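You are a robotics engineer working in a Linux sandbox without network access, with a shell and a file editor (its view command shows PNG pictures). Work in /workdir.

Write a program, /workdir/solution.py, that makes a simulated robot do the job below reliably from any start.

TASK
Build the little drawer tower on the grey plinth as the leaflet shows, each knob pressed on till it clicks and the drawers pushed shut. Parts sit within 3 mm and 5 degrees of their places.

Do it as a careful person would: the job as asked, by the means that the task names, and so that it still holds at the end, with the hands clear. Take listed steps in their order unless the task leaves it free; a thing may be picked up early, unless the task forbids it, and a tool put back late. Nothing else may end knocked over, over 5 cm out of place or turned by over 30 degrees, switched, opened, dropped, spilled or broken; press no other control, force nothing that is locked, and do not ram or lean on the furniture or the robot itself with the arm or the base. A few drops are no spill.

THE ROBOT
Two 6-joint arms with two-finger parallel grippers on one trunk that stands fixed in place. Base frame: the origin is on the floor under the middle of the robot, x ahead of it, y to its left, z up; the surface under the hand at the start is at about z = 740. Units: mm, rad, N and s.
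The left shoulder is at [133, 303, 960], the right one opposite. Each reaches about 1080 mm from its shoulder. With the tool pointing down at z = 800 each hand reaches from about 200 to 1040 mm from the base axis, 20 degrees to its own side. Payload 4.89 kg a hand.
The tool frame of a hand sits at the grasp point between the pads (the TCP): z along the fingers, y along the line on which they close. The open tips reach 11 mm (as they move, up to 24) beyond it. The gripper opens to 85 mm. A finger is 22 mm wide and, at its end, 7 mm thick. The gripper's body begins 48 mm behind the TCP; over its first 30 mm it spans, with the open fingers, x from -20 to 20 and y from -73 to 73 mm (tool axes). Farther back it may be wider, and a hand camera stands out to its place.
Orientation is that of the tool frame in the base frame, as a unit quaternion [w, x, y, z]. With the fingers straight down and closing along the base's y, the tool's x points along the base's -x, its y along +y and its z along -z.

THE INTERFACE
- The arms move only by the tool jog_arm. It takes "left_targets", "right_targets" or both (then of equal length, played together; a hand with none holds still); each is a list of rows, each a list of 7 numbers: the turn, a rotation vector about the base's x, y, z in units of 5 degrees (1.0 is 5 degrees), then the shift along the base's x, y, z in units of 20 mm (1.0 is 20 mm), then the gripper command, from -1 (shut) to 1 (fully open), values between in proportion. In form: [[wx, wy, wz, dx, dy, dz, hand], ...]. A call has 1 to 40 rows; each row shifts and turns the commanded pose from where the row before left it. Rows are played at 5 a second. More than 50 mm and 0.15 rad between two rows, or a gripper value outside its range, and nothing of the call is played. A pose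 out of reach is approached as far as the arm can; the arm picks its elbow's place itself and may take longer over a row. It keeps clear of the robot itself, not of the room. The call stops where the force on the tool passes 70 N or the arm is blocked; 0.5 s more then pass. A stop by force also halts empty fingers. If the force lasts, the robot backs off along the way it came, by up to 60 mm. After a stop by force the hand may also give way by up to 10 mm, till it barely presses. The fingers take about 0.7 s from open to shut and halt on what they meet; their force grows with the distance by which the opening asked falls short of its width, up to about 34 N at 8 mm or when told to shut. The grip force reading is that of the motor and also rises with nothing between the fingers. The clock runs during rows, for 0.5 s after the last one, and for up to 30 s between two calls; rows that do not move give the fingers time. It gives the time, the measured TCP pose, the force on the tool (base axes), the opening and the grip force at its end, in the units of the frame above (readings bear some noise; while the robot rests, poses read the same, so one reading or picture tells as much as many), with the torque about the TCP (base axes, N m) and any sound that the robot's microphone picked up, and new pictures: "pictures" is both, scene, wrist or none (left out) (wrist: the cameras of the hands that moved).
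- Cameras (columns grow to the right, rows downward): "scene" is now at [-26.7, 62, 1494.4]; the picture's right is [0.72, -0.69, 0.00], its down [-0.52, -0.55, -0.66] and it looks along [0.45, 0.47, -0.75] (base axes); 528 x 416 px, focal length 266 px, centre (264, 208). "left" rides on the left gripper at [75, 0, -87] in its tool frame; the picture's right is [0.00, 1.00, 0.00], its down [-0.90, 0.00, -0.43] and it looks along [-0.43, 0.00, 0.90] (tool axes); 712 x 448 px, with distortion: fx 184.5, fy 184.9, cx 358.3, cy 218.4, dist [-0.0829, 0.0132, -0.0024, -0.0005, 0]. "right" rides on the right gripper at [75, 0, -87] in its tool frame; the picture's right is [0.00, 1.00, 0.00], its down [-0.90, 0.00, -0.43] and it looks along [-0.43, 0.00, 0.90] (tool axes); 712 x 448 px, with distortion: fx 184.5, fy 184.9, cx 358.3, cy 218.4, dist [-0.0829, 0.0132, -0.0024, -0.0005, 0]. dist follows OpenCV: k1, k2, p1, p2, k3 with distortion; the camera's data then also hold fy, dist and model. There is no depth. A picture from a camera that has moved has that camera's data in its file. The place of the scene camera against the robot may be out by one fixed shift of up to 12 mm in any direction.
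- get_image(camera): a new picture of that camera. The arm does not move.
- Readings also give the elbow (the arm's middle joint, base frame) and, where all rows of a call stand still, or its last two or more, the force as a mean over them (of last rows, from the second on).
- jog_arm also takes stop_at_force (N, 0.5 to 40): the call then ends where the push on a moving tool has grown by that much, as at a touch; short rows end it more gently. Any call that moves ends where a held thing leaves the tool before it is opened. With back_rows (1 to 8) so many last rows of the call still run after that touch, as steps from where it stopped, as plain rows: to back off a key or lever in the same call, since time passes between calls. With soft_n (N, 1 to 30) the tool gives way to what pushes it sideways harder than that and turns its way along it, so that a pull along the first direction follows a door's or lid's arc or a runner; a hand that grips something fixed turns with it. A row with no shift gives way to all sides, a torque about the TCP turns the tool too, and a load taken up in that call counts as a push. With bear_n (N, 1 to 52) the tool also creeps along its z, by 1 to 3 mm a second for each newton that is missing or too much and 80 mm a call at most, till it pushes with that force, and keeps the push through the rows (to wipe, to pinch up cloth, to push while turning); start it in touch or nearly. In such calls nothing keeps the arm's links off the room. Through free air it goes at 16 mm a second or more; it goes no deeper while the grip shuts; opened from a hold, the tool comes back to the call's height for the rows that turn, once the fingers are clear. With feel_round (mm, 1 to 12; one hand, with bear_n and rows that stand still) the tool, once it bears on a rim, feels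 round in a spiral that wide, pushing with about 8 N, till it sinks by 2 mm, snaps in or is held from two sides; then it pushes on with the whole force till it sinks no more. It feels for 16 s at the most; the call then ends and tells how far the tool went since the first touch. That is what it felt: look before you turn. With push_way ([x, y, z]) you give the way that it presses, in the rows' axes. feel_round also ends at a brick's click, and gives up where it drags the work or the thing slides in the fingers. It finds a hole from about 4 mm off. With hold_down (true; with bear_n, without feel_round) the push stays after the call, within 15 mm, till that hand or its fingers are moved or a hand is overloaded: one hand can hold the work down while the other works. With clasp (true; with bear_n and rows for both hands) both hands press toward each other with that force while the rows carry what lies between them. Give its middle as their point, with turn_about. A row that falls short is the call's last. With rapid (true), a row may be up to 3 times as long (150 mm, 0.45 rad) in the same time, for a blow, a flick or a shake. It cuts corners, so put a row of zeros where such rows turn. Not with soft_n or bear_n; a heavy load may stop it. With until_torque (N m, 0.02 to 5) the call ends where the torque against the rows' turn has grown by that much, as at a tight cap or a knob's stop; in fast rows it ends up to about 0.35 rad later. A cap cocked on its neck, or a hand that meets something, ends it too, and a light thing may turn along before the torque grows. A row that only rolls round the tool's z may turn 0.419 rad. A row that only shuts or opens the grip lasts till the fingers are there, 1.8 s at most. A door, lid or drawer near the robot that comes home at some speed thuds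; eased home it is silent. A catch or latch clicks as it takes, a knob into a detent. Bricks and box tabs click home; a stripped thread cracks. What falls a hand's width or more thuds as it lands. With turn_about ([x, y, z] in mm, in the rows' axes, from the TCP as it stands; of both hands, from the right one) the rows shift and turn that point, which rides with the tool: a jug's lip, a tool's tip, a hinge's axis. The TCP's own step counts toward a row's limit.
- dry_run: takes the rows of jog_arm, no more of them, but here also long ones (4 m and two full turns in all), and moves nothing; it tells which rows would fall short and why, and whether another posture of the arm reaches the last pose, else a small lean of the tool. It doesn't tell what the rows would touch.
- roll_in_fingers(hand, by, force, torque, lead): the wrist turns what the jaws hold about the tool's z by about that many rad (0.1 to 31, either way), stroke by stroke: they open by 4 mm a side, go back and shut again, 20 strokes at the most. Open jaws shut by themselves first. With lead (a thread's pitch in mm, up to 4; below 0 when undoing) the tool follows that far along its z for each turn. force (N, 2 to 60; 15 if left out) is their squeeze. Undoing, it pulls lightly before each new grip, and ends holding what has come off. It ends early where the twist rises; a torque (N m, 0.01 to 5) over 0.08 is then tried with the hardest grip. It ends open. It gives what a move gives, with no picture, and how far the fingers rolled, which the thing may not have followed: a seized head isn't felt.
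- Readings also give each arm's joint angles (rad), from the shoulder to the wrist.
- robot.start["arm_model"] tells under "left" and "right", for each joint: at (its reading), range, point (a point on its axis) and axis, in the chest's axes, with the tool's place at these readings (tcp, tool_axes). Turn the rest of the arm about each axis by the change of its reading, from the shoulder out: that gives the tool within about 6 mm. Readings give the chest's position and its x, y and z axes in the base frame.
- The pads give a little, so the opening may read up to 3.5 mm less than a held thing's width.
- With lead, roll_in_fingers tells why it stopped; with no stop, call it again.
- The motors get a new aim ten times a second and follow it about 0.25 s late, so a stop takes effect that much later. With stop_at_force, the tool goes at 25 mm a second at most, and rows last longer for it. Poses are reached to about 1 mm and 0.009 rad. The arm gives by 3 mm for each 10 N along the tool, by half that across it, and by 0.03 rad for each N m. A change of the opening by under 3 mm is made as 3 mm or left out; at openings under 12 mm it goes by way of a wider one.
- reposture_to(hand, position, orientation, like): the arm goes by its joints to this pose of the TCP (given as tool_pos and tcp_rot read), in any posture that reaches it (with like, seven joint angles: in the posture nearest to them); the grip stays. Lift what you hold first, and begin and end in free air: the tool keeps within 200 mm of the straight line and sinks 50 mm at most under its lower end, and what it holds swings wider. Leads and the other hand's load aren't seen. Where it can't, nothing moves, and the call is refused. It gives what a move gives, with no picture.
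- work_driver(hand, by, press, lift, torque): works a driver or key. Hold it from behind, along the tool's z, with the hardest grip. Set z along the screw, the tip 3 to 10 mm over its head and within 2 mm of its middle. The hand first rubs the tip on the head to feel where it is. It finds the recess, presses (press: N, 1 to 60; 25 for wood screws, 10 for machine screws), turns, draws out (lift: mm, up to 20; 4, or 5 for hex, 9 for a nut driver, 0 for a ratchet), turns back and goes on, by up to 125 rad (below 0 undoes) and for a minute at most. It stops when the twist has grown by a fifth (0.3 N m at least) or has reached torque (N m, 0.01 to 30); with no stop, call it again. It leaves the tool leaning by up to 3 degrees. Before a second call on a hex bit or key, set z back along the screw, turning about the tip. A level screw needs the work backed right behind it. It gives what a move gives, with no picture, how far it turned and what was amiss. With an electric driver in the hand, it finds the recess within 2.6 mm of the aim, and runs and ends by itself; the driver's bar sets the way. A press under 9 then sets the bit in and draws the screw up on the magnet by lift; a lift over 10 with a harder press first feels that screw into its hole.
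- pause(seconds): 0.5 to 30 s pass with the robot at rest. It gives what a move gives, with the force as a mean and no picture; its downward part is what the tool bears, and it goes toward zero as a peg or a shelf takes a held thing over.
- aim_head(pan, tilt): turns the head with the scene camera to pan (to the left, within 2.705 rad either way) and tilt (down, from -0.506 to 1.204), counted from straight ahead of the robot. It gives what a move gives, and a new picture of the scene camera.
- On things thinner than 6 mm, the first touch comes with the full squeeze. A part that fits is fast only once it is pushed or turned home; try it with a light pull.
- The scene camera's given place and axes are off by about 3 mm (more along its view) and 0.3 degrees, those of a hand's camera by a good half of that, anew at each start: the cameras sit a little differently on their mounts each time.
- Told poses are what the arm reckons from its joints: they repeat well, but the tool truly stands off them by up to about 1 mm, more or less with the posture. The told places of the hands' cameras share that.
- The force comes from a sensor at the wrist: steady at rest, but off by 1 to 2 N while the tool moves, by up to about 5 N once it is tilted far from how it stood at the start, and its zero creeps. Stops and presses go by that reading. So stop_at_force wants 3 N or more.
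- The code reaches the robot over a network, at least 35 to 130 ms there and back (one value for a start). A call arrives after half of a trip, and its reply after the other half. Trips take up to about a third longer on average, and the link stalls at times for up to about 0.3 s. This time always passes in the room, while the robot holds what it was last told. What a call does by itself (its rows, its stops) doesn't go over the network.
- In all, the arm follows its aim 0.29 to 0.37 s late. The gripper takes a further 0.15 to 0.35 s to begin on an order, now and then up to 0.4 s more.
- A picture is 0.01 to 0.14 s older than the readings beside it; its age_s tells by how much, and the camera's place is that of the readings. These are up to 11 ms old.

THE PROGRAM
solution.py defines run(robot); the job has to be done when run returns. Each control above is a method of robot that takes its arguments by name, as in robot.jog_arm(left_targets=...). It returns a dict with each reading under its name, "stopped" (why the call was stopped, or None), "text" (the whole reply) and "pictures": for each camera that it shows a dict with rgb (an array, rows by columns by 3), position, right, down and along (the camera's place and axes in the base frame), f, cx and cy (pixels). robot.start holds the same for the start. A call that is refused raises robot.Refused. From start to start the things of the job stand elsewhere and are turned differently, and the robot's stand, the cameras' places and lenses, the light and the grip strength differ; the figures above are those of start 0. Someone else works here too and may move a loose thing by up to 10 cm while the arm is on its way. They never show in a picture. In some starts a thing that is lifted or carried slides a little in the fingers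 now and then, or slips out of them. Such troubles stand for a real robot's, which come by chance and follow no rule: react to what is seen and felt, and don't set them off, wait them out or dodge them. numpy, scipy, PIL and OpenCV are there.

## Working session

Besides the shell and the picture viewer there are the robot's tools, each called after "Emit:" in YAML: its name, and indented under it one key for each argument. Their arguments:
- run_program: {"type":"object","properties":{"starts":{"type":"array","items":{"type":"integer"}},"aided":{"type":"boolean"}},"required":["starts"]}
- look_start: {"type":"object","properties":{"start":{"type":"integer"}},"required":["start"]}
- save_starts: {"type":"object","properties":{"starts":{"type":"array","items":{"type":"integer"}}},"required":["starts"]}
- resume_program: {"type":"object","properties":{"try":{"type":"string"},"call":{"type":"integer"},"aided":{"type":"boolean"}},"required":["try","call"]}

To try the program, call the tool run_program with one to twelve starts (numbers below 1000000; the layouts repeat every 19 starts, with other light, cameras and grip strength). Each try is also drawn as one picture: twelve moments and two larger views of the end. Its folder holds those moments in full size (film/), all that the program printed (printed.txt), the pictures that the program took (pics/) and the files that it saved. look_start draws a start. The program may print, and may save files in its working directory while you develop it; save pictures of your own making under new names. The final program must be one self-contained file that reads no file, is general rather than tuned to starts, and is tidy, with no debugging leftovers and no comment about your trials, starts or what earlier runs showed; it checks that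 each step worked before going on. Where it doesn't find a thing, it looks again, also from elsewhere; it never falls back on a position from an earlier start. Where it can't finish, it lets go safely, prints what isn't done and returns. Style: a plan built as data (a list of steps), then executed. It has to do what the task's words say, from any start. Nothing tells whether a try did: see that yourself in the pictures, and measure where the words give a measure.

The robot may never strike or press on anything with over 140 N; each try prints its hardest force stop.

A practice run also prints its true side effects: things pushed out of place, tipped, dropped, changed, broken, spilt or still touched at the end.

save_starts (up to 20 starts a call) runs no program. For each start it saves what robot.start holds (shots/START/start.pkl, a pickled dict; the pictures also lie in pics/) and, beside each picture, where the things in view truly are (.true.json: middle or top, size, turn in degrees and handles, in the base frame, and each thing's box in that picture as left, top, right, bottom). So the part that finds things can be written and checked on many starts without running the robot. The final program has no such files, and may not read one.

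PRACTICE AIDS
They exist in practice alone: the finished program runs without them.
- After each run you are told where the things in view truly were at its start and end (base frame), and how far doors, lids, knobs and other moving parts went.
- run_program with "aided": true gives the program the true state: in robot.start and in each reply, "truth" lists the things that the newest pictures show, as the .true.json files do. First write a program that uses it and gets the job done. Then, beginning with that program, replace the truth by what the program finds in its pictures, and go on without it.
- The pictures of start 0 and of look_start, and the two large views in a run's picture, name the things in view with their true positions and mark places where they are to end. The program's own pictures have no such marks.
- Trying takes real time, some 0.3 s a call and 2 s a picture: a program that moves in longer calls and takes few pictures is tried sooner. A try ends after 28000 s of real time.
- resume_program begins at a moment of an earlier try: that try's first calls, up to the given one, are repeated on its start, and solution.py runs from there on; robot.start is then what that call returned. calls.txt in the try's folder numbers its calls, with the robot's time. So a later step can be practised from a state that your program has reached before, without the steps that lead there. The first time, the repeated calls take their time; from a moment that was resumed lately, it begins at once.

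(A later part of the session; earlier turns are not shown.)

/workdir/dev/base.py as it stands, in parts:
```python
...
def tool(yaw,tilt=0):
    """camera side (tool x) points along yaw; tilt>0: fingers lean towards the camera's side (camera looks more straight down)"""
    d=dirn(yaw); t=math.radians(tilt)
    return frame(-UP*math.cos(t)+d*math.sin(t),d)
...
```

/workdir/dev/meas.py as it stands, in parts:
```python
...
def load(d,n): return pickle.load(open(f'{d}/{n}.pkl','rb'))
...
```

View /workdir/pics/a.png

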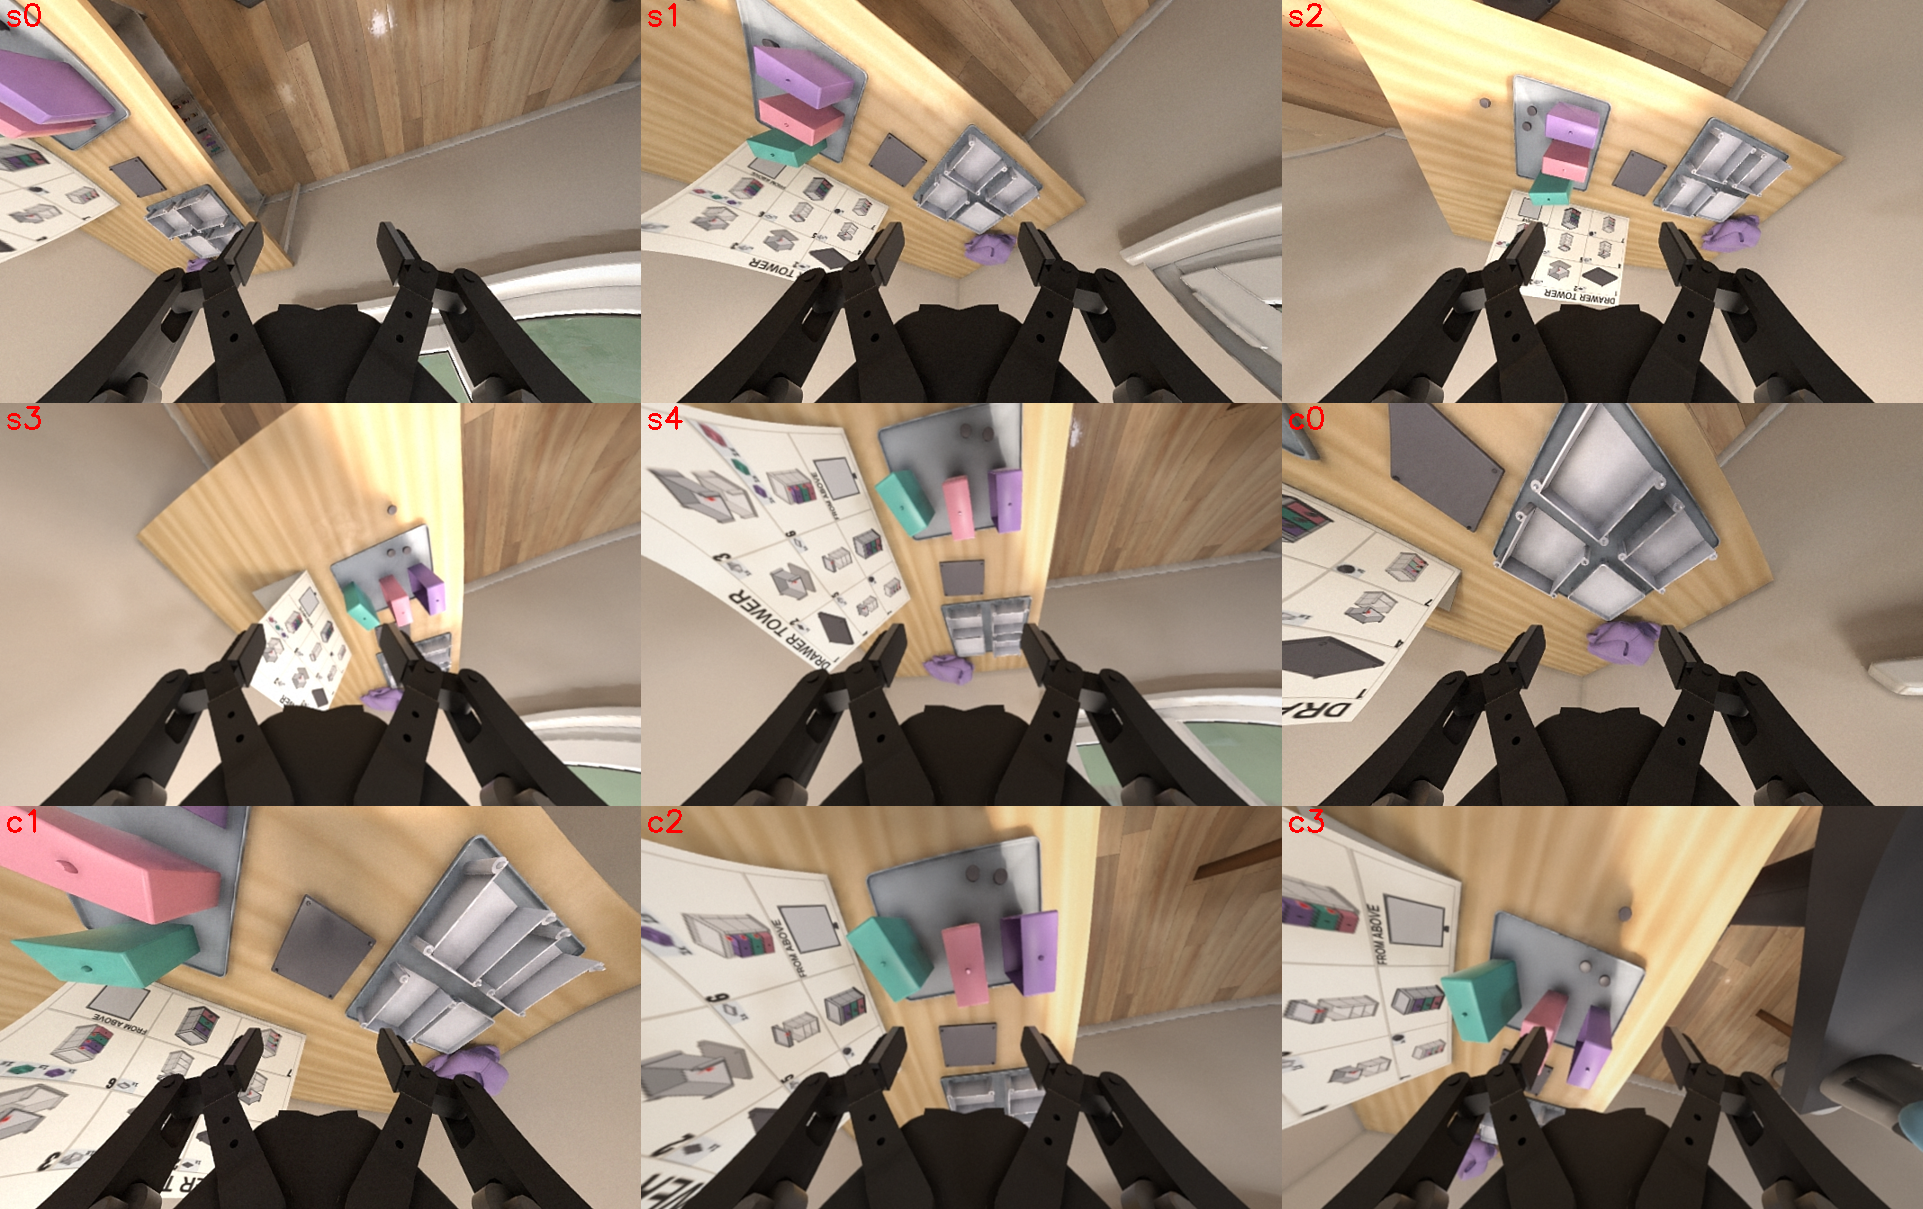

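```bash
cd /workdir; mkdir -p src; cat > src/a_geo.py <<'E'
"""Builds the little drawer tower on the grey plinth as the leaflet shows.

The parts are found by matching their edges in the hand cameras' pictures. Arms, grasps and paths are chosen by a
small planner. The job itself is the list PLAN; each step is checked and, if need be, done again.
Lengths are in mm; poses are 4 x 4 matrices in the robot's base frame unless a name says otherwise.
"""
import itertools
import math
from collections import namedtuple

import cv2
import numpy as np
from scipy.spatial.transform import Rotation

# ---------------------------------------------------------------- poses

X, Y, Z = np.eye(3)


def unit(v):
    return v / np.maximum(np.linalg.norm(v, axis=-1, keepdims=True), 1e-9)


def pose(rotation=np.eye(3), position=(0, 0, 0)):
    shape = np.broadcast_shapes(np.shape(rotation)[:-2], np.shape(position)[:-1])
    T = np.zeros(shape + (4, 4))
    T[..., :3, :3], T[..., :3, 3], T[..., 3, 3] = rotation, position, 1
    return T


def shift(position):
    return pose(position=position)


def turn(axis, degrees):
    return pose(Rotation.from_rotvec(np.multiply.outer(np.radians(degrees), axis)).as_matrix())


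def aim(z, x, position=(0, 0, 0)):
    """The pose whose z axis is z and whose x axis is as near to x as can be."""
    z = unit(np.asarray(z, float))
    x = unit(x - z * np.sum(x * z, -1, keepdims=True))
    return pose(np.stack([x, np.cross(z, x), z], -1), position)


def inverse(T):
    R = np.swapaxes(T[..., :3, :3], -1, -2)
    return pose(R, -np.einsum('...ij,...j->...i', R, T[..., :3, 3]))


def carry(T, points):
    return points @ np.swapaxes(T[..., :3, :3], -1, -2) + T[..., None, :3, 3]


def twist(A, B):
    """The turn (a rotation vector) and the shift that take A to B."""
    R = B[..., :3, :3] @ np.swapaxes(A[..., :3, :3], -1, -2)
    return Rotation.from_matrix(R).as_rotvec(), B[..., :3, 3] - A[..., :3, 3]


def apart(A, B):
    """How far two poses differ, in mm and in degrees."""
    w, d = twist(A, B)
    return np.linalg.norm(d, axis=-1), np.degrees(np.linalg.norm(w, axis=-1))


def between(A, B, step=10.0, degrees=3.0):
    """Poses on the straight way from A to B."""
    (w, d), (length, angle) = twist(A, B), apart(A, B)
    s = np.linspace(0, 1, 2 + int(max(length / step, angle / degrees)))[:, None]
    return pose(Rotation.from_rotvec(s * w).as_matrix() @ A[:3, :3], A[:3, 3] + s * d)


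def heading(degrees):
    a = np.radians(degrees)
    return np.stack([np.cos(a), np.sin(a), 0 * a], -1)


def bearing(v):
    return math.degrees(math.atan2(v[1], v[0]))

E
cat > src/b_shapes.py <<'E'

# ---------------------------------------------------------------- shapes

Solid = namedtuple('Solid', 'pose half radius')       # a prism along its z with rounded corners
ALONG = {'x': np.array([Y, Z, X]).T, 'y': np.array([Z, X, Y]).T, 'z': np.eye(3)}


def block(x, y, z, radius=0.0, along='z'):
    low, high = np.sort([x, y, z]).T
    return Solid(pose(ALONG[along], (low + high) / 2), ALONG[along].T @ (high - low) / 2, radius)


def rod(x, y, z, radius):
    return block((x - radius, x + radius), (y - radius, y + radius), z, radius)


def moved(solids, T):
    return [s._replace(pose=T @ s.pose) for s in solids]


def outline(solid, piece):
    """A solid's edges in short pieces: points, the normals of the two faces that meet there, and the rounding."""
    (a, b, c), r = solid.half, solid.radius
    spots = (np.arange(5) + 0.5) / 5
    pieces = []

    def line(start, end, n1, n2, rounding):
        length = np.linalg.norm(end - start)
        count = round(length / piece + 0.2)
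        for s in (np.arange(count)[:, None] + spots) / max(count, 1):
            pieces.append(np.broadcast_arrays(start + s[:, None] * (end - start), n1, n2, rounding))

    for quarter in range(4):
        u, v = heading(90 * quarter), heading(90 * quarter + 90)
        corner = (u + v) * (a - r, b - r, 0)
        line(corner - c * Z, corner + c * Z, u, v, r)
        for end in (-Z, Z):
            rim = corner + r * u + c * end
            line(rim, rim - 2 * v * (corner @ v), u, end, 0.0)
            count = round(r / 5.5) if r > 2 else 0
            for s in (np.arange(count)[:, None] + spots) / max(count, 1):
                out = heading(90 * (quarter + s))
                pieces.append(np.broadcast_arrays(corner + r * out + c * end, out, end, 0.0))
    points, n1, n2, rounding = np.moveaxis(np.array(pieces), 1, 0)
    R = solid.pose[:3, :3]
    return carry(solid.pose, points), n1 @ R.T, n2 @ R.T, rounding[..., :1]


class Shape:
    """A union of solids with the edges that a camera can see on it."""

    def __init__(self, solids, piece=14.0):
        self.solids = solids
        slabs = np.array([X, Y, Z, unit(X + Y), unit(X - Y)])
        self.normals = np.array([slabs @ s.pose[:3, :3].T for s in solids])
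        self.middles = np.einsum('mkj,mj->mk', self.normals, [s.pose[:3, 3] for s in solids])
        self.reach = np.array([np.abs(slabs) @ s.half - [0, 0, 0, 0.42 * s.radius, 0.42 * s.radius] for s in solids])
        corners = np.array(list(itertools.product((-1, 1), repeat=3)))
        points = np.vstack([carry(s.pose, corners * s.half) for s in solids])
        self.middle, self.half = (points.max(0) + points.min(0)) / 2, np.ptp(points, axis=0) / 2
        self.corners = self.middle + corners * self.half
        points, n1, n2, rounding = map(np.concatenate, zip(*(outline(s, piece) for s in solids)))
        sharp = points + rounding * unit(n1 + n2)
        buried = np.any([self.holds(sharp + 0.3 * n) for n in (n1 - n2, n2 - n1, n1 + n2)], 0)
        keep = (rounding[:, 0, 0] > 2.5) | (buried.mean(1) < 0.3)
        self.edges = points[keep], n1[keep], n2[keep], rounding[keep]

    def holds(self, points):
        depth = np.abs(np.einsum('...j,mkj->...mk', points, self.normals) - self.middles) - self.reach
        return (depth.max(-1) < 0).any(-1)

    def hides(self, eye, points, margin=-0.15):
        """Whether the shape lies between the eye and the points (all in the shape's axes)."""
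        normals = self.normals.reshape(-1, 3).T
        rate = ((points - eye) @ normals).astype(np.float32)
        rate[rate == 0] = 1e-6
        middle = (self.middles.ravel() - eye @ normals).astype(np.float32) / rate
        half = (self.reach.ravel() + margin).astype(np.float32) / np.abs(rate)
        split = points.shape[:-1] + self.reach.shape
        enter, leave = (middle - half).reshape(split).max(-1), (middle + half).reshape(split).min(-1)
        return ((enter < leave) & (enter < 1) & (leave > 0)).any(-1)

    def facing(self, eye):
        """The edges as they show from the eye: points, directions, outward normals and whether they face it."""
        points, n1, n2, rounding = self.edges
        along, view = np.cross(n1, n2), unit(eye - points)
        f1, f2 = np.sum(n1 * view, -1, keepdims=True), np.sum(n2 * view, -1, keepdims=True)
        skyline = f1 * f2 < 0
        out = unit(np.where(skyline & (rounding > 0), np.abs(f2) * n1 + np.abs(f1) * n2, n1 + n2))
        shows = skyline | ((f1 > 0) & (rounding <= 2.5))
        return points + rounding * out, along, out, shows[..., 0]


# Sizes of the parts. A part's x runs to its right, y to its back, z up.
POSTS = list(itertools.product((-56.5, 56.5), (-52.5, 52.5)))
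PLINTH_HEIGHT, STOREY, FLOOR = 10.0, 46.0, 2.5
DRAWER_LENGTH, DRAWER_HEIGHT, STUD = 112.0, 41.0, 7.0

PLINTH = Shape([block((-64, 64), (-61, 61), (0, PLINTH_HEIGHT), 3.0)] + [rod(x, y, (10, 17), 2.7) for x, y in POSTS])
FRAME = Shape([block((-49, 49), (-59, 56.5), (0, FLOOR)), block((-49, 49), (56.5, 59), (0, STOREY))]
              + [block((49 * s, 51.5 * s), (-59, 59), (0, STOREY)) for s in (-1, 1)]
              + [rod(x, y, (0, STOREY), 6.6) for x, y in POSTS] + [rod(x, y, (STOREY, 53), 2.7) for x, y in POSTS])
TOP = Shape([block((-64, 64), (-61, 61), (10, 13), 7.0)] + [rod(x, y, (0, 10), 6.6) for x, y in POSTS]
            + [block((61.5 * s, 64 * s), (-54, 54), (13, 27)) for s in (-1, 1)]
            + [block((-57, 57), (58.5 * s, 61 * s), (13, 27)) for s in (-1, 1)]
            + [block((-48, 48), (56.5 * s, 59 * s), (0, 10)) for s in (-1, 1)])
DRAWER = Shape([block((-46, 46), (2, 110), (0, 2)), block((-3, 3), (-STUD, 0), (17.5, 23.5), 3.0, 'y')]
               + [block((46 * s, 48 * s), (0, DRAWER_LENGTH), (0, DRAWER_HEIGHT)) for s in (-1, 1)]
               + [block((-46, 46), y, (0, DRAWER_HEIGHT)) for y in ((0, 2), (110, DRAWER_LENGTH))])
KNOB = Shape([rod(0, 0, (0, 7), 7.0), rod(0, 0, (7, 17), 10.5)], piece=8.0)

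E
cat > dev/vt.py <<'E'
import sys,pickle,json,glob,os,time
sys.path.insert(0,'/workdir/dev')
for f in sorted(glob.glob('/workdir/src/*.py')): exec(compile(open(f).read(),f,'exec'))
def truth_pose(t):
    n=t['name']; c=np.array(t['centre'],float); R=turn(Z,t['yaw'])
    if 'plinth' in n: return 'plinth',PLINTH,shift([*c[:2],t['foot_top_z'][0]])@R
    if n=='tower frame': return 'frame',FRAME,shift([*c[:2],t['foot_top_z'][0]])@R
    if n=='tower top': return 'top',TOP,shift([*c[:2],t['foot_top_z'][0]])@R
    if 'little' in n: return n.split()[1],DRAWER,shift([*c[:2],t['foot_top_z'][0]])@R@turn(X,-90)@shift([0,-112,-20.5])
    if 'knob' in n: return 'knob',KNOB,shift([*c[:2],t['foot_top_z'][0]])@R
    return None
E
python3 - <<'E'
import pickle,cv2,numpy as np
# zoomed crops of real geometry
ims=[]
for d,n,box in (('004_start1','f1',(230,40,490,240)),('004_start1','t1',(230,40,490,240)),('004_start1','p1',(230,40,490,240)),('009_start1','d1b',(230,60,490,260)),('004_start1','k0',(290,100,420,200)),('010_start1','kb',(290,170,420,270))):
    im=pickle.load(open(f'runs/{d}/{n}.pkl','rb'))['pic']['rgb'][box[1]:box[3],box[0]:box[2],::-1]
    ims.append(cv2.resize(im,(650,500),interpolation=cv2.INTER_CUBIC))
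cv2.imwrite('pics/a.png',np.vstack([np.hstack(ims[:3]),np.hstack(ims[3:])]))
E
```

```text
(no output)
```

View /workdir/pics/a.png

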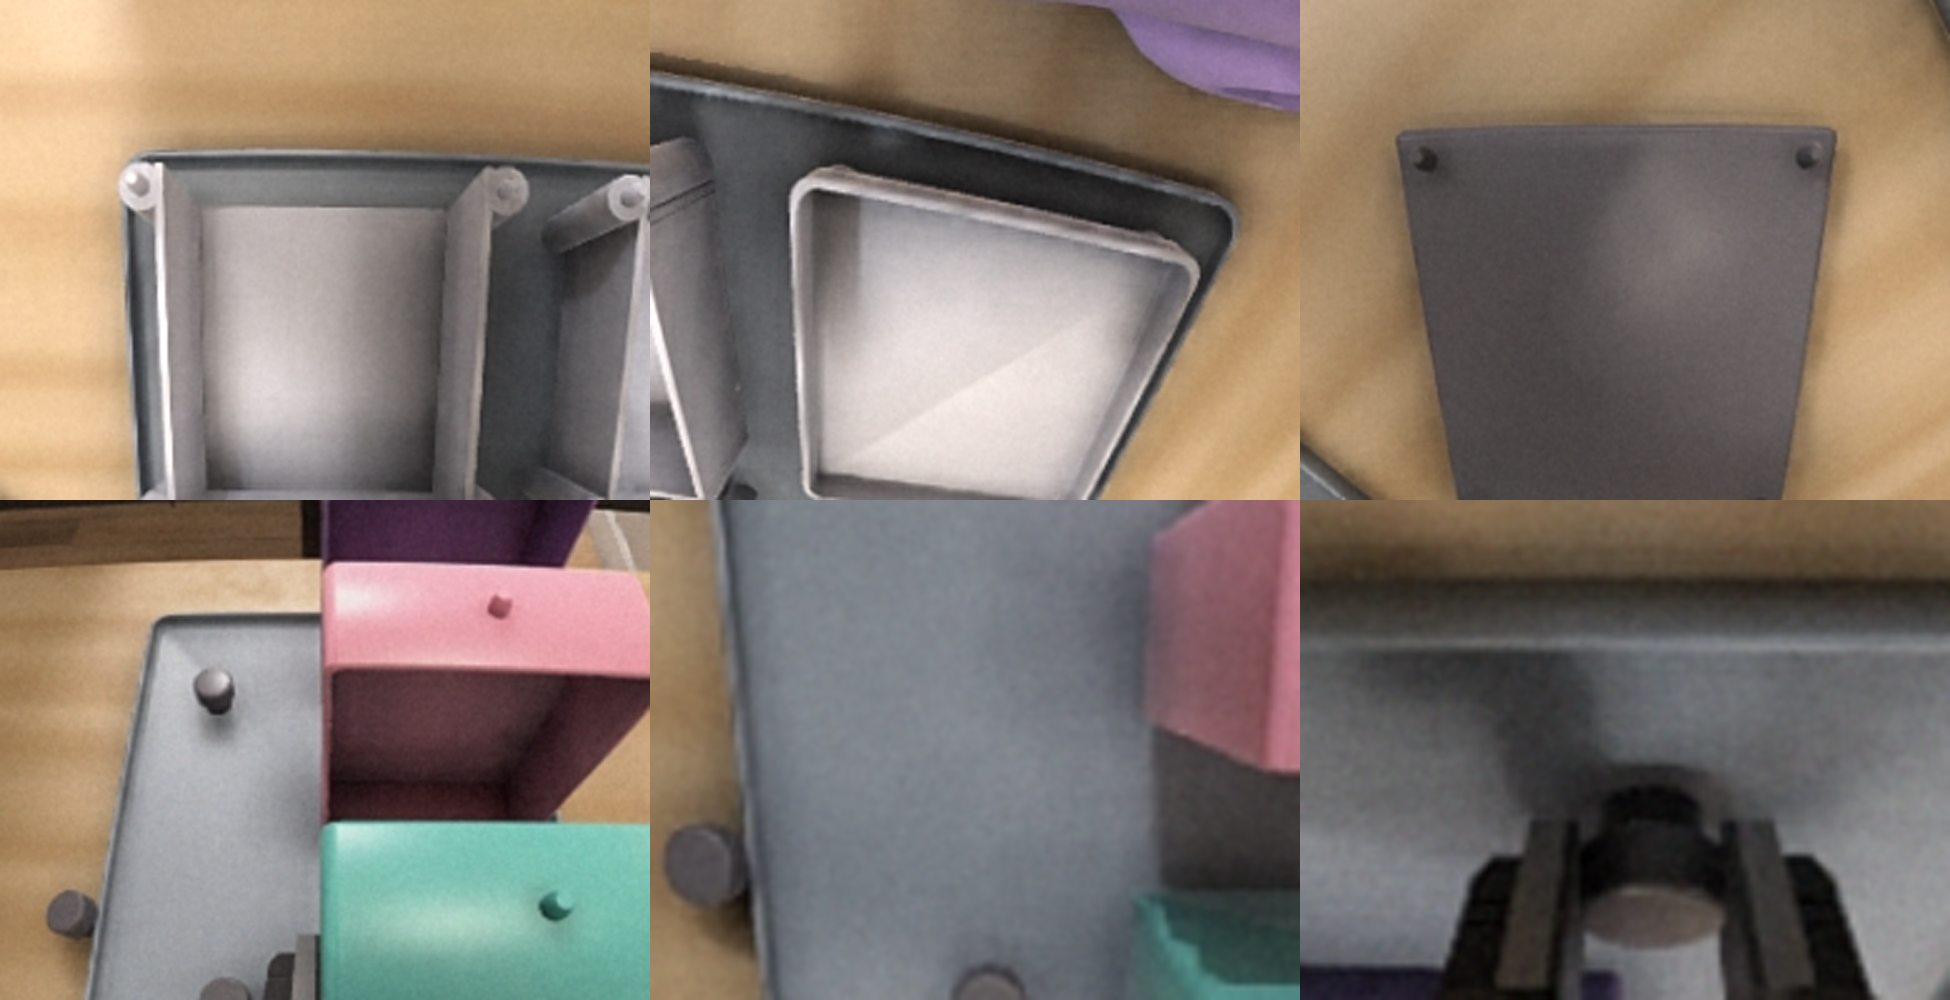

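```bash
cd /workdir; python3 - <<'E'
s=open('src/b_shapes.py').read()
s=s.replace('''    """A union of solids with the edges that a camera can see on it."""

    def __init__(self, solids, piece=14.0):
''','''    """A union of solids with the edges that a camera can see on it. Of a hollow only the upper rim counts."""

    def __init__(self, solids, hollow=None, piece=14.0):
''')
s=s.replace('''        self.edges = points[keep], n1[keep], n2[keep], rounding[keep]
''','''        self.edges = points[keep], n1[keep], n2[keep], rounding[keep]
        if hollow:
            points, n1, n2, rounding = outline(hollow, piece)
            rim = [e[n2[:, 0, 2] > 0.5] for e in (points, -n1, n2, rounding)]
            self.edges = tuple(map(np.concatenate, zip(self.edges, rim)))
''')
i=s.index('TOP = Shape'); j=s.index('KNOB = Shape')
s=s[:i]+'''TOP = Shape([block((-64, 64), (-61, 61), (10, 27), 8.0)] + [rod(x, y, (0, 10), 6.6) for x, y in POSTS]
            + [block((-48, 48), (56.5 * s, 59 * s), (0, 10)) for s in (-1, 1)],
            block((-61.5, 61.5), (-58.5, 58.5), (13, 27), 5.5))
DRAWER = Shape([block((-48, 48), (0, DRAWER_LENGTH), (0, DRAWER_HEIGHT), 2.5),
                block((-3, 3), (-STUD, 0), (17.5, 23.5), 3.0, 'y')],
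               block((-46, 46), (2, DRAWER_LENGTH - 2), (2, DRAWER_HEIGHT)))
'''+s[j:]
open('src/b_shapes.py','w').write(s)
E
cat > src/c_robot.py <<'E'

# ---------------------------------------------------------------- the robot's build

UPPER_ARM, FOREARM, OFFSET, WRIST, HAND = 425.0, 392.0, 134.0, 100.0, 242.0
MOUNT = np.array([60.0, 420.0, 960.0])                # of the left arm; the right one is its mirror image
MIRROR = {'left': np.array([1.0, 1.0, 1.0]), 'right': np.array([1.0, -1.0, 1.0])}
LENS = np.array([75.0, 0.0, -87.0])                   # the hand camera in the tool's axes
FULL_OPENING = 85.0


def joints_for(side, T):
    """Joint angles for tool poses (NaN where out of reach), with the elbow up."""
    z, x = T[..., :3, 2] * MIRROR[side], T[..., :3, 0] * MIRROR[side]
    d = T[..., :3, 3] * MIRROR[side] - HAND * z - MOUNT
    with np.errstate(invalid='ignore'):
        pan = np.arctan2(d[..., 1], d[..., 0]) + np.arcsin(OFFSET / np.hypot(d[..., 0], d[..., 1]))
        ahead = heading(np.degrees(pan))
        pitch = np.arctan2(-np.sum(z * ahead, -1), -z[..., 2])
        out, up = np.sum(d * ahead, -1) - WRIST * np.cos(pitch), d[..., 2] + WRIST * np.sin(pitch)
        elbow = np.arccos((out ** 2 + up ** 2 - UPPER_ARM ** 2 - FOREARM ** 2) / (2 * UPPER_ARM * FOREARM))
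        lift = np.arctan2(out, up) - np.arctan2(FOREARM * np.sin(elbow), UPPER_ARM + FOREARM * np.cos(elbow))
        swing = np.arccos(np.clip(-np.sum(z * np.cross(Z, ahead), -1), -1, 1))
    link = ahead * np.cos(pitch)[..., None] - Z * np.sin(pitch)[..., None]
    roll = np.arctan2(np.sum(np.cross(z, link) * x, -1), -np.sum(link * x, -1))
    return np.stack([-pan, lift, elbow, lift + elbow - pitch, swing, roll], -1)


def posture(side, q):
    """The tool's pose and the arm's corners (shoulder, elbow twice, wrist three times) for joint angles."""
    pan, lift, elbow, bend, swing, roll = np.moveaxis(q, -1, 0)[..., None]
    ahead = heading(np.degrees(-pan[..., 0]))
    across, pitch = np.cross(Z, ahead), lift + elbow - bend

    def lean(angle):
        return ahead * np.sin(angle) + Z * np.cos(angle)

    link = lean(pitch + math.pi / 2)
    corners = np.cumsum([MOUNT - 138 * across, UPPER_ARM * lean(lift), 131 * across, FOREARM * lean(lift + elbow),
                         -127 * across, WRIST * link], 0)
    z = -across * np.cos(swing) - lean(pitch) * np.sin(swing)
    x = -link * np.cos(roll) + np.cross(z, link) * np.sin(roll)
    m = MIRROR[side]
    return aim(z * m, x * m, (corners[-1] + HAND * z) * m), np.moveaxis(corners, 0, -2) * m


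def fingertip(opening):
    """How far the tips reach beyond the TCP; the fingers swing on links."""
    return math.sqrt(57.5 ** 2 - (opening / 2 - 5.6) ** 2) - 33.0


def pads(opening):
    tip = fingertip(opening)
    return Shape([block((-11, 11), (s * opening / 2, s * (opening / 2 + 7.5)), (tip - 37.5, tip)) for s in (-1, 1)],
                 piece=7.0)


def hand_balls(opening):
    """The hand as balls (x, y, z, radius) in the tool's axes: the fingers, and the rest with the camera."""
    tip, half = fingertip(opening), opening / 2
    fingers = [(x, s * (half + 3.7), tip - back, 5.5) for s in (-1, 1) for x in (-7, 7) for back in (4, 14, 24)]
    rest = [(0, 0, -105, 42), (0, 0, -145, 42), (0, 0, -190, 42), (45, 0, -100, 22), (72, 0, -92, 24)]
    for s in (-1, 1):
        rest += [(x, s * (half + 8), tip - 43, 11) for x in (-10, 10)]
        rest += [(0, s * (half + 10), tip - 30, 12), (0, s * (half + 22), tip - 49, 15),
                 (0, s * (half / 2 + 10), -52, 22), (0, s * (half / 2 + 38), -57, 17),
                 (0, s * 54, -76, 20), (0, s * 20, -76, 26)]
    return np.array(fingers, float), np.array(rest, float)

E
cat > src/d_vision.py <<'E'

# ---------------------------------------------------------------- seeing

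Fit = namedtuple('Fit', 'pose support seen spread')   # support: share of the visible edges that the pictures show


class View:
    """A hand camera's picture with its geometry. `slip` corrects the camera's told place on the hand."""

    def __init__(self, picture, tool, opening, slip=np.eye(4)):
        self.rgb = np.ascontiguousarray(picture['rgb'], np.float32)
        told = pose(np.array([picture['right'], picture['down'], picture['along']]).T, picture['position'])
        self.camera = tool @ slip @ inverse(tool) @ aim(told[:3, 2], told[:3, 0], told[:3, 3])
        self.eye, self.tool, self.opening = self.camera[:3, 3], tool, opening
        self.focal = np.array([picture['f'], picture.get('fy', picture['f'])])
        self.centre = np.array([picture['cx'], picture['cy']])
        self.distortion = picture.get('dist', [0.0] * 5)
        self.pads = pads(opening)

    def project(self, points):
        """Pixels of points; those behind the camera land far outside the picture."""
        local = (points - self.eye) @ self.camera[:3, :3]
        depth = np.maximum(local[..., 2], 1e-3 * np.linalg.norm(local, axis=-1) + 1e-6)
        x, y = np.clip(local[..., 0] / depth, -4, 4), np.clip(local[..., 1] / depth, -4, 4)
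        k1, k2, p1, p2, k3 = self.distortion
        r2 = x * x + y * y
        scale = 1 + r2 * (k1 + r2 * (k2 + r2 * k3))
        return np.stack([x * scale + 2 * p1 * x * y + p2 * (r2 + 2 * x * x),
                         y * scale + p1 * (r2 + 2 * y * y) + 2 * p2 * x * y], -1) * self.focal + self.centre

    def frames(self, pixels):
        return np.all((pixels > 4) & (pixels < np.array(self.rgb.shape[1::-1]) - 5), -1)

    def behind_hand(self, points, with_pads=True):
        to_tool = inverse(self.tool)
        eye, local = carry(to_tool, self.eye[None])[0], carry(to_tool, points)
        balls = np.array([b for b in hand_balls(self.opening)[1] if b[0] < 40])
        rays, offsets = local - eye, balls[:, :3] - eye
        nearest = unit(rays) @ offsets.T
        hit = (np.sum(offsets ** 2, -1) - nearest ** 2 < (balls[:, 3] + 1) ** 2) & (nearest > 0)
        hidden = (hit & (nearest < np.linalg.norm(rays, axis=-1)[..., None] + 10)).any(-1)
        return hidden | self.pads.hides(eye, local, 1.2) if with_pads else hidden

    def sample(self, pixels, image=None, method=cv2.INTER_LINEAR):
        image = self.rgb if image is None else image
        grid = pixels.reshape(len(pixels), -1, 2).astype(np.float32)
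        values = cv2.remap(image, grid, None, method, borderMode=cv2.BORDER_REPLICATE)
        return values.reshape(pixels.shape[:-1] + image.shape[2:])

    def edges(self, shape, T, others):
        """The shape's edge points in the base frame, their directions, and which of them are in sight."""
        eye = carry(inverse(T), self.eye[None])[0]
        points, along, out, shows = shape.facing(eye)
        rows = shows.any(1)
        points, along, out, shows = points[rows], along[rows], out[rows], shows[rows]
        shows = shows & ~shape.hides(eye, points + 0.3 * out)
        points, along = carry(T, points), along @ T[:3, :3].T
        shows &= self.frames(self.project(points)) & ~self.behind_hand(points, shape is not self.pads)
        for other, where in others:
            back = inverse(where)
            shows[shows] = ~other.hides(carry(back, self.eye[None])[0], carry(back, points[shows]), -0.4)
        rows = shows.sum(1) >= 3
        return points[rows], along[rows], shows[rows]


def steps_near(view, points, along, shows, pivot, doubt):
    """For each edge piece: how its pixel moves with the pose, and the steps in the picture that lie near it."""
    pixels = view.project(points)
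    rates = np.stack([view.project(points + 0.1 * axis) - pixels for axis in (X, Y, Z)], -1) / 0.1
    tangent = np.einsum('cpij,cpj->cpi', rates, along)
    normal = unit(tangent) @ [[0, -1], [1, 0]]
    gain = np.einsum('cpi,cpij->cpj', normal, rates)
    share = (shows / shows.sum(1, keepdims=True))[..., None]
    motion = np.sum(np.concatenate([gain, np.cross(points - pivot, gain)], -1) * share, 1)
    reach = np.clip(2.5 * np.linalg.norm(motion @ doubt, axis=1) + 2, 3, 16)
    offsets = np.arange(-2 * math.ceil(reach.max()) - 2, 2 * math.ceil(reach.max()) + 3) / 2
    strips = view.sample(pixels[:, :, None] + normal[:, :, None] * offsets[:, None], method=cv2.INTER_CUBIC)
    profile = np.sum(strips * share[..., None], 1)
    slope = np.linalg.norm(profile[:, 2:] - profile[:, :-2], axis=-1)
    before, here, after = slope[:, :-2], slope[:, 1:-1], slope[:, 2:]
    places = offsets[2:-2] + 0.25 * (before - after) / np.minimum(before - 2 * here + after, -1e-6)
    contrast = here / (np.linalg.norm(profile[:, 2:-2], axis=-1) + 60)
    strength = contrast ** 2 / (contrast ** 2 + 0.025 ** 2) * (0.7 + 0.3 * np.minimum(contrast / 0.15, 1))
    strength *= (here > before) & (here >= after) & (np.abs(offsets[2:-2]) <= reach[:, None])
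    best = np.argsort(-strength, 1)[:, :6]
    length = np.linalg.norm(pixels[:, -1] - pixels[:, 0], axis=-1) * shows.mean(1)
    return (motion, np.take_along_axis(places, best, 1), np.take_along_axis(strength, best, 1),
            np.minimum(length / 8, 1))


def fit(shape, guess, views, mm, degrees, others=(), axes=np.eye(3), rounds=3):
    """The pose near the guess at which the shape's edges meet those in the views.

    mm and degrees tell how far off the guess may be along and about each of the axes; others may hide the shape.
    """
    doubt = np.kron(np.eye(2), axes) * np.concatenate([np.broadcast_to(mm, 3), np.radians(np.broadcast_to(degrees, 3))])
    centre = carry(guess, shape.middle[None])[0]
    state, T, wide = np.zeros(6), guess, True
    for _ in range(rounds):
        pivot = carry(T, shape.middle[None])[0]
        sights = [(view, *view.edges(shape, T, others)) for view in views]
        found = [steps_near(*sight, pivot, doubt * (1 if wide else 0.15)) for sight in sights if len(sight[1])]
        if not found:
            return Fit(guess, 0.0, 0.0, np.full(3, np.inf))
        motion, places, strength, weight = map(np.concatenate, zip(*found))
        motion = motion @ doubt
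        trials = state + np.random.default_rng(0).normal(size=(60 if wide else 1, 6)) * wide
        trials[0] = state
        for blur in (2.5, 2.0, 1.5, 1.1, 0.8, 0.6, 0.5) if wide else (0.8, 0.6, 0.5, 0.45):
            misses = places - ((trials - state) @ motion.T)[..., None]
            pull = strength * np.exp(-0.5 * (misses / blur) ** 2)
            pull *= weight[:, None] / (pull.sum(-1, keepdims=True) + 0.25) / blur ** 2
            stiffness = np.einsum('tc,ci,cj->tij', pull.sum(-1), motion, motion, optimize=True) + np.eye(6)
            force = np.sum(pull * misses, -1) @ motion - trials
            trials = trials + np.linalg.solve(stiffness, force[..., None])[..., 0]
        misses = places - ((trials - state) @ motion.T)[..., None]
        matched = np.max(strength * np.exp(-0.5 * (misses / 0.6) ** 2), -1) @ weight
        best = np.argmax(matched - 0.25 * np.sum(trials ** 2, 1))
        wide = wide and np.abs(motion @ (trials[best] - state)).max() > 5
        state = trials[best]
        change = doubt @ state
        T = pose(Rotation.from_rotvec(change[3:]).as_matrix(), centre + change[:3]) @ shift(-centre) @ guess
    spread = np.sqrt(np.diag(doubt @ np.linalg.inv(stiffness[best]) @ doubt.T))[:3]
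    return Fit(T, matched[best] / weight.sum(), weight.sum(), spread)

E
cat >> dev/vt.py <<'E'
def q2T(p,q): return pose(Rotation.from_quat([q[1],q[2],q[3],q[0]]).as_matrix(),p)
def load(d,n,slip=np.eye(4)):
    r=pickle.load(open(f'/workdir/{d}/{n}.pkl','rb')); v=View(r['pic'],pose(r['R'],r['p']),r['width'],slip); v.rec=r; return v
def start_view(s,side,slip=np.eye(4)):
    d=pickle.load(open(f'/workdir/shots/{s}/start.pkl','rb'))
    return View(d['pictures'][side],q2T(d[side+'_tool_pos'],d[side+'_tcp_rot']),d[side+'_gripper_width'],slip)
def overlay(v,items,box=None,sc=3,others=None,label=''):
    if box is None:
        px=np.vstack([v.project(carry(T,s.corners)) for s,T in items]); c=np.clip((px.min(0)+px.max(0))/2,[110,80],[600,368]).astype(int); box=(c[0]-110,c[1]-80,c[0]+110,c[1]+80)
    im=cv2.resize(v.rgb[box[1]:box[3],box[0]:box[2],::-1].clip(0,255).astype(np.uint8),None,fx=sc,fy=sc,interpolation=cv2.INTER_CUBIC)
    for k,(s,T) in enumerate(items):
        p,a,sh=v.edges(s,T,[o for j,o in enumerate(items) if j!=k] if others is None else others)
        for u in (v.project(p[sh])-box[:2]+0.5)*sc-0.5: cv2.circle(im,(int(u[0]*16),int(u[1]*16)),12,[(0,0,255),(0,255,0),(255,0,0),(0,255,255)][k%4],-1,cv2.LINE_AA,4)
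    cv2.putText(im,str(label),(5,22),0,.7,(0,0,255),2)
    return im
def tile(ims,cols,out='/workdir/pics/a.png'):
    ims=list(ims)
    while len(ims)%cols: ims.append(ims[0]*0)
    cv2.imwrite(out,np.vstack([np.hstack(ims[i:i+cols]) for i in range(0,len(ims),cols)]))
np.set_printoptions(precision=2,suppress=True,linewidth=170)
E
cat > /tmp/t.py <<'E'
exec(open('/workdir/dev/vt.py').read())
ims=[]
for s in range(19):
    out=[]
    for side in ('left','right'):
        v=start_view(s,side); t=time.time()
        f=fit(v.pads,v.tool,[v],2.5,0.2,axes=v.tool[:3,:3])
        D=inverse(v.tool)@f.pose; out.append(f"{D[:3,3]} {np.degrees(Rotation.from_matrix(D[:3,:3]).as_rotvec())} {f.support:.2f} {f.seen:.0f}")
        if s<3: ims.append(overlay(v,[(v.pads,f.pose)],(230,225,490,345),sc=3.6,label=s))
    print(s,*out,round(time.time()-t,2))
tile(ims,2)
E
python3 /tmp/t.py
```

```text
0 [-1.04  0.1   1.98] [-0.08 -0.04 -0.01] 0.59 27 [ 0.4  -0.73  0.51] [0.03 0.01 0.03] 0.57 27 0.02
1 [ 3.11  0.58 -2.19] [ 0.07 -0.   -0.03] 0.69 28 [ 2.33  0.56 -1.31] [0.   0.01 0.01] 0.59 27 0.01
2 [ 0.27 -2.22  1.12] [ 0.02 -0.03  0.03] 0.68 28 [-0.29  0.84 -0.43] [-0.05 -0.04  0.07] 0.66 26 0.02
3 [ 2.33  0.64 -1.47] [-0.12  0.   -0.01] 0.49 27 [ 1.02  0.42 -2.11] [ 0.    0.03 -0.03] 0.63 25 0.01
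4 [-1.73 -1.01  2.96] [-0.05 -0.    0.02] 0.57 27 [ 1.36  2.13 -0.52] [ 0.15 -0.01  0.02] 0.57 27 0.01
5 [-0.17  1.8   0.2 ] [-0.06 -0.04 -0.03] 0.63 26 [-0.07 -0.32 -0.55] [-0.11  0.    0.08] 0.53 26 0.01
6 [ 0.67 -0.7   1.17] [ 0.06  0.   -0.04] 0.53 29 [ 1.91 -2.12 -0.63] [ 0.09 -0.02 -0.05] 0.65 28 0.02
7 [ 0.86 -2.01 -0.51] [ 0.08 -0.01 -0.07] 0.70 26 [ 0.66 -0.62 -0.66] [ 0.05 -0.   -0.04] 0.60 26 0.01
8 [ 2.08  1.15 -0.74] [ 0.   -0.03 -0.02] 0.59 28 [-1.31 -0.59  3.7 ] [-0.01 -0.04  0.  ] 0.64 28 0.01
9 [ 2.44 -1.16  1.21] [ 0.08 -0.01  0.02] 0.62 29 [ 0.52 -0.8   1.7 ] [-0.05 -0.08  0.02] 0.56 28 0.01
10 [ 0.21 -0.18  1.75] [ 0.03 -0.01  0.01] 0.67 28 [ 0.24 -1.58 -0.57] [ 0.07 -0.02  0.02] 0.61 26 0.01
11 [ 0.13  0.21 -0.22] [-0.   -0.02  0.04] 0.69 26 [-1.99  0.92 -0.83] [-0.04 -0.01  0.04] 0.64 23 0.01
12 [ 0.1  -1.38  0.39] [-0.01  0.01  0.01] 0.58 27 [-2.37 -1.56  1.53] [ 0.02 -0.04 -0.01] 0.70 25 0.01
13 [ 2.13  0.81 -0.27] [ 0.01  0.   -0.01] 0.62 28 [ 1.02 -1.94 -2.04] [ 0.12 -0.04 -0.08] 0.62 27 0.01
14 [ 1.04  2.17 -3.11] [ 0.05 -0.   -0.04] 0.66 23 [-0.02 -1.28  5.13] [-0.01 -0.05 -0.07] 0.62 30 0.01
15 [ 0.79 -0.33 -1.27] [ 0.07 -0.06 -0.05] 0.58 27 [-0.42  0.21  0.23] [ 0.03 -0.02  0.04] 0.67 26 0.01
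16 [ 1.16 -0.64  0.61] [ 0.04 -0.02  0.  ] 0.59 29 [2.78 1.34 1.12] [ 0.04  0.01 -0.  ] 0.67 29 0.02
17 [-0.76 -1.65 -0.33] [0.05 0.   0.01] 0.64 25 [-1.86  2.39  1.12] [ 0.03 -0.04  0.03] 0.68 27 0.02
18 [ 1.36 -1.08  0.2 ] [ 0.06 -0.02  0.02] 0.65 28 [-0.21  1.95 -0.48] [-0.08 -0.02  0.04] 0.62 26 0.01
```

View /workdir/pics/a.png

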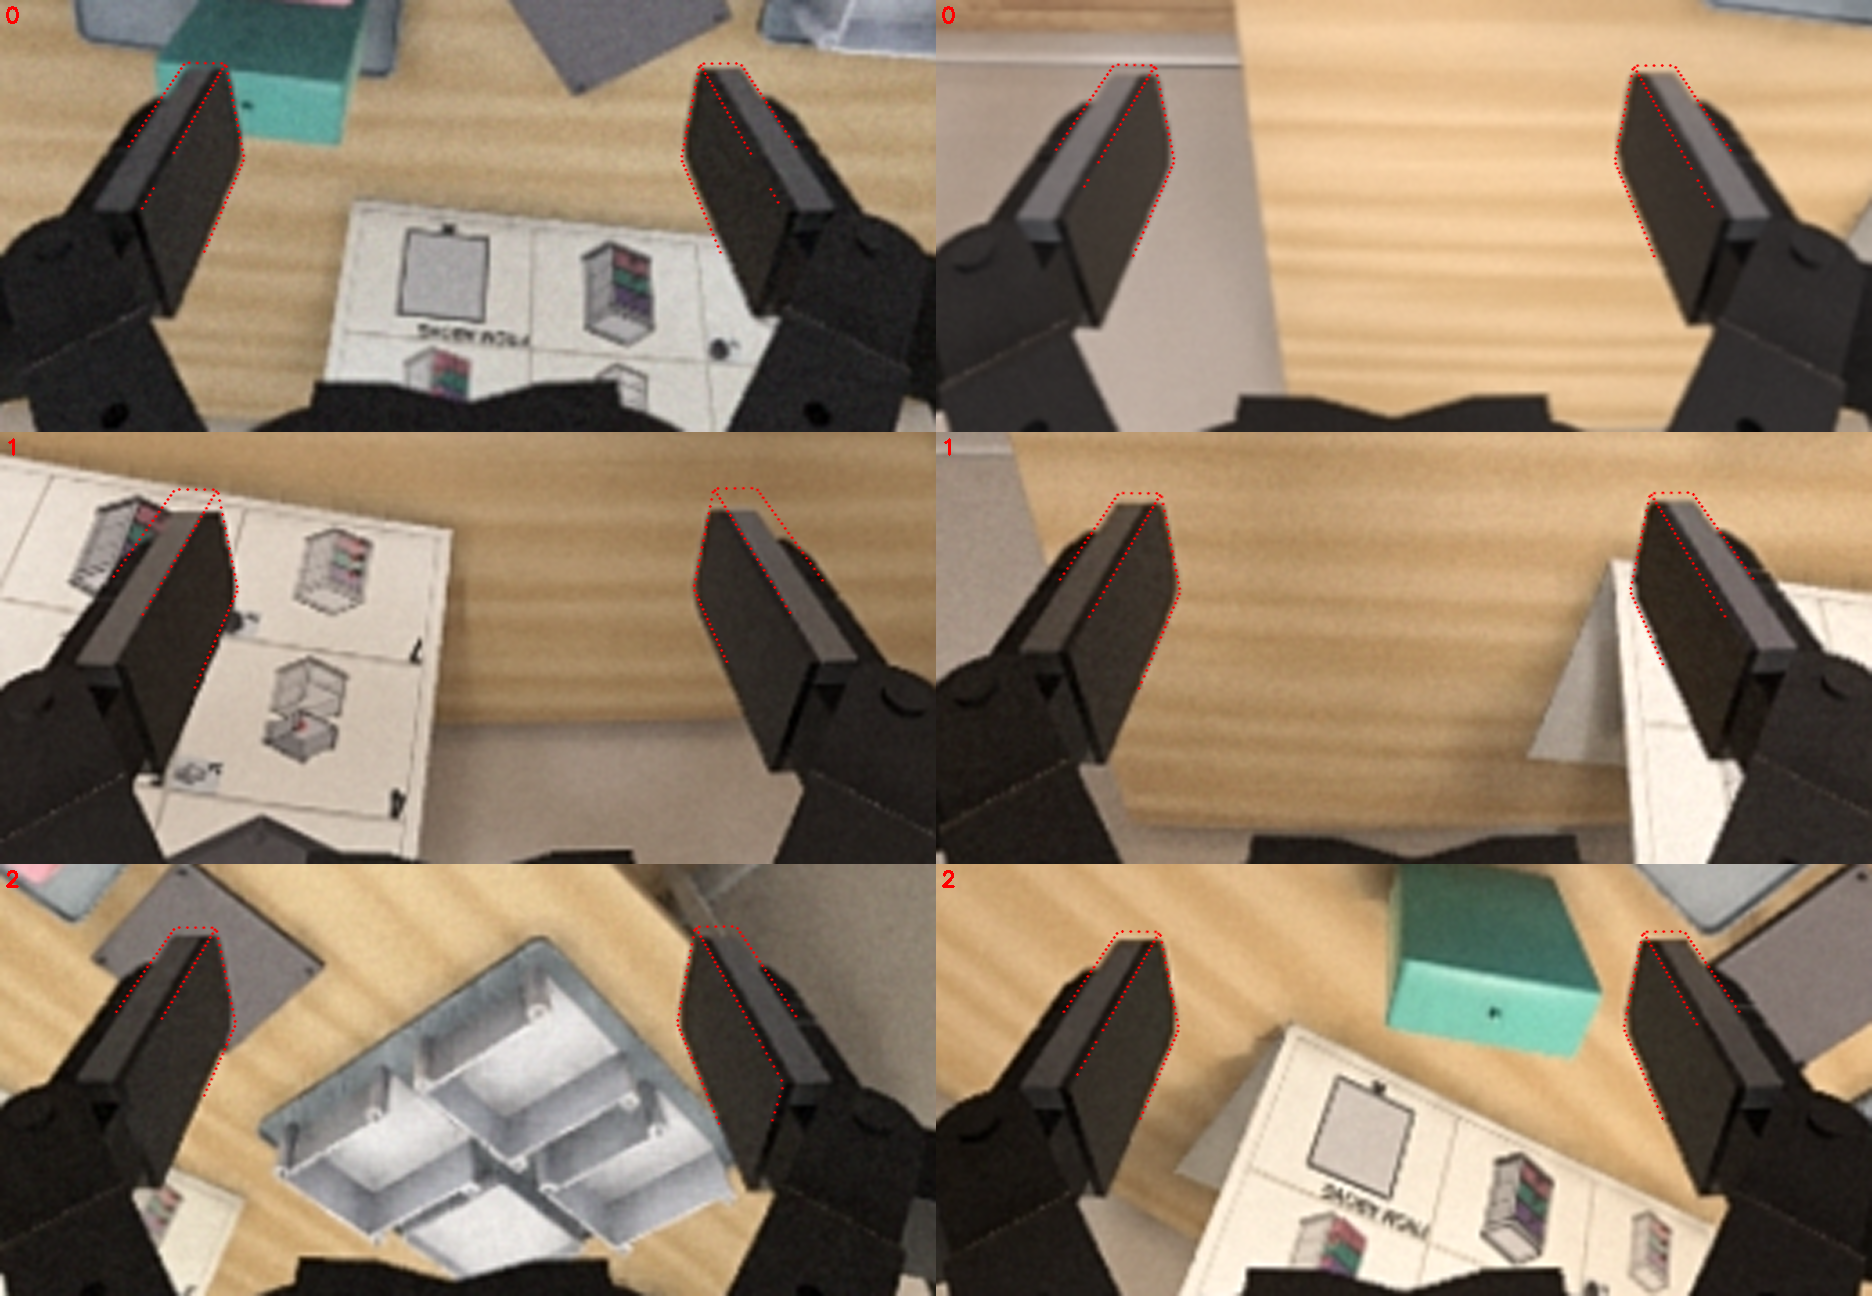

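```bash
cd /workdir; cat > /tmp/t.py <<'E'
exec(open('/workdir/dev/vt.py').read())
ims=[]
for s,side in ((1,'left'),(1,'right'),(9,'left')):
    v=start_view(s,side); im=v.rgb[235:325,410:480,::-1]; im=(255*(im/255)**0.6).astype(np.uint8)
    ims.append(cv2.resize(im,None,fx=9,fy=9,interpolation=cv2.INTER_CUBIC))
tile(ims,3)
E
python3 /tmp/t.py
```

```text
(no output)
```

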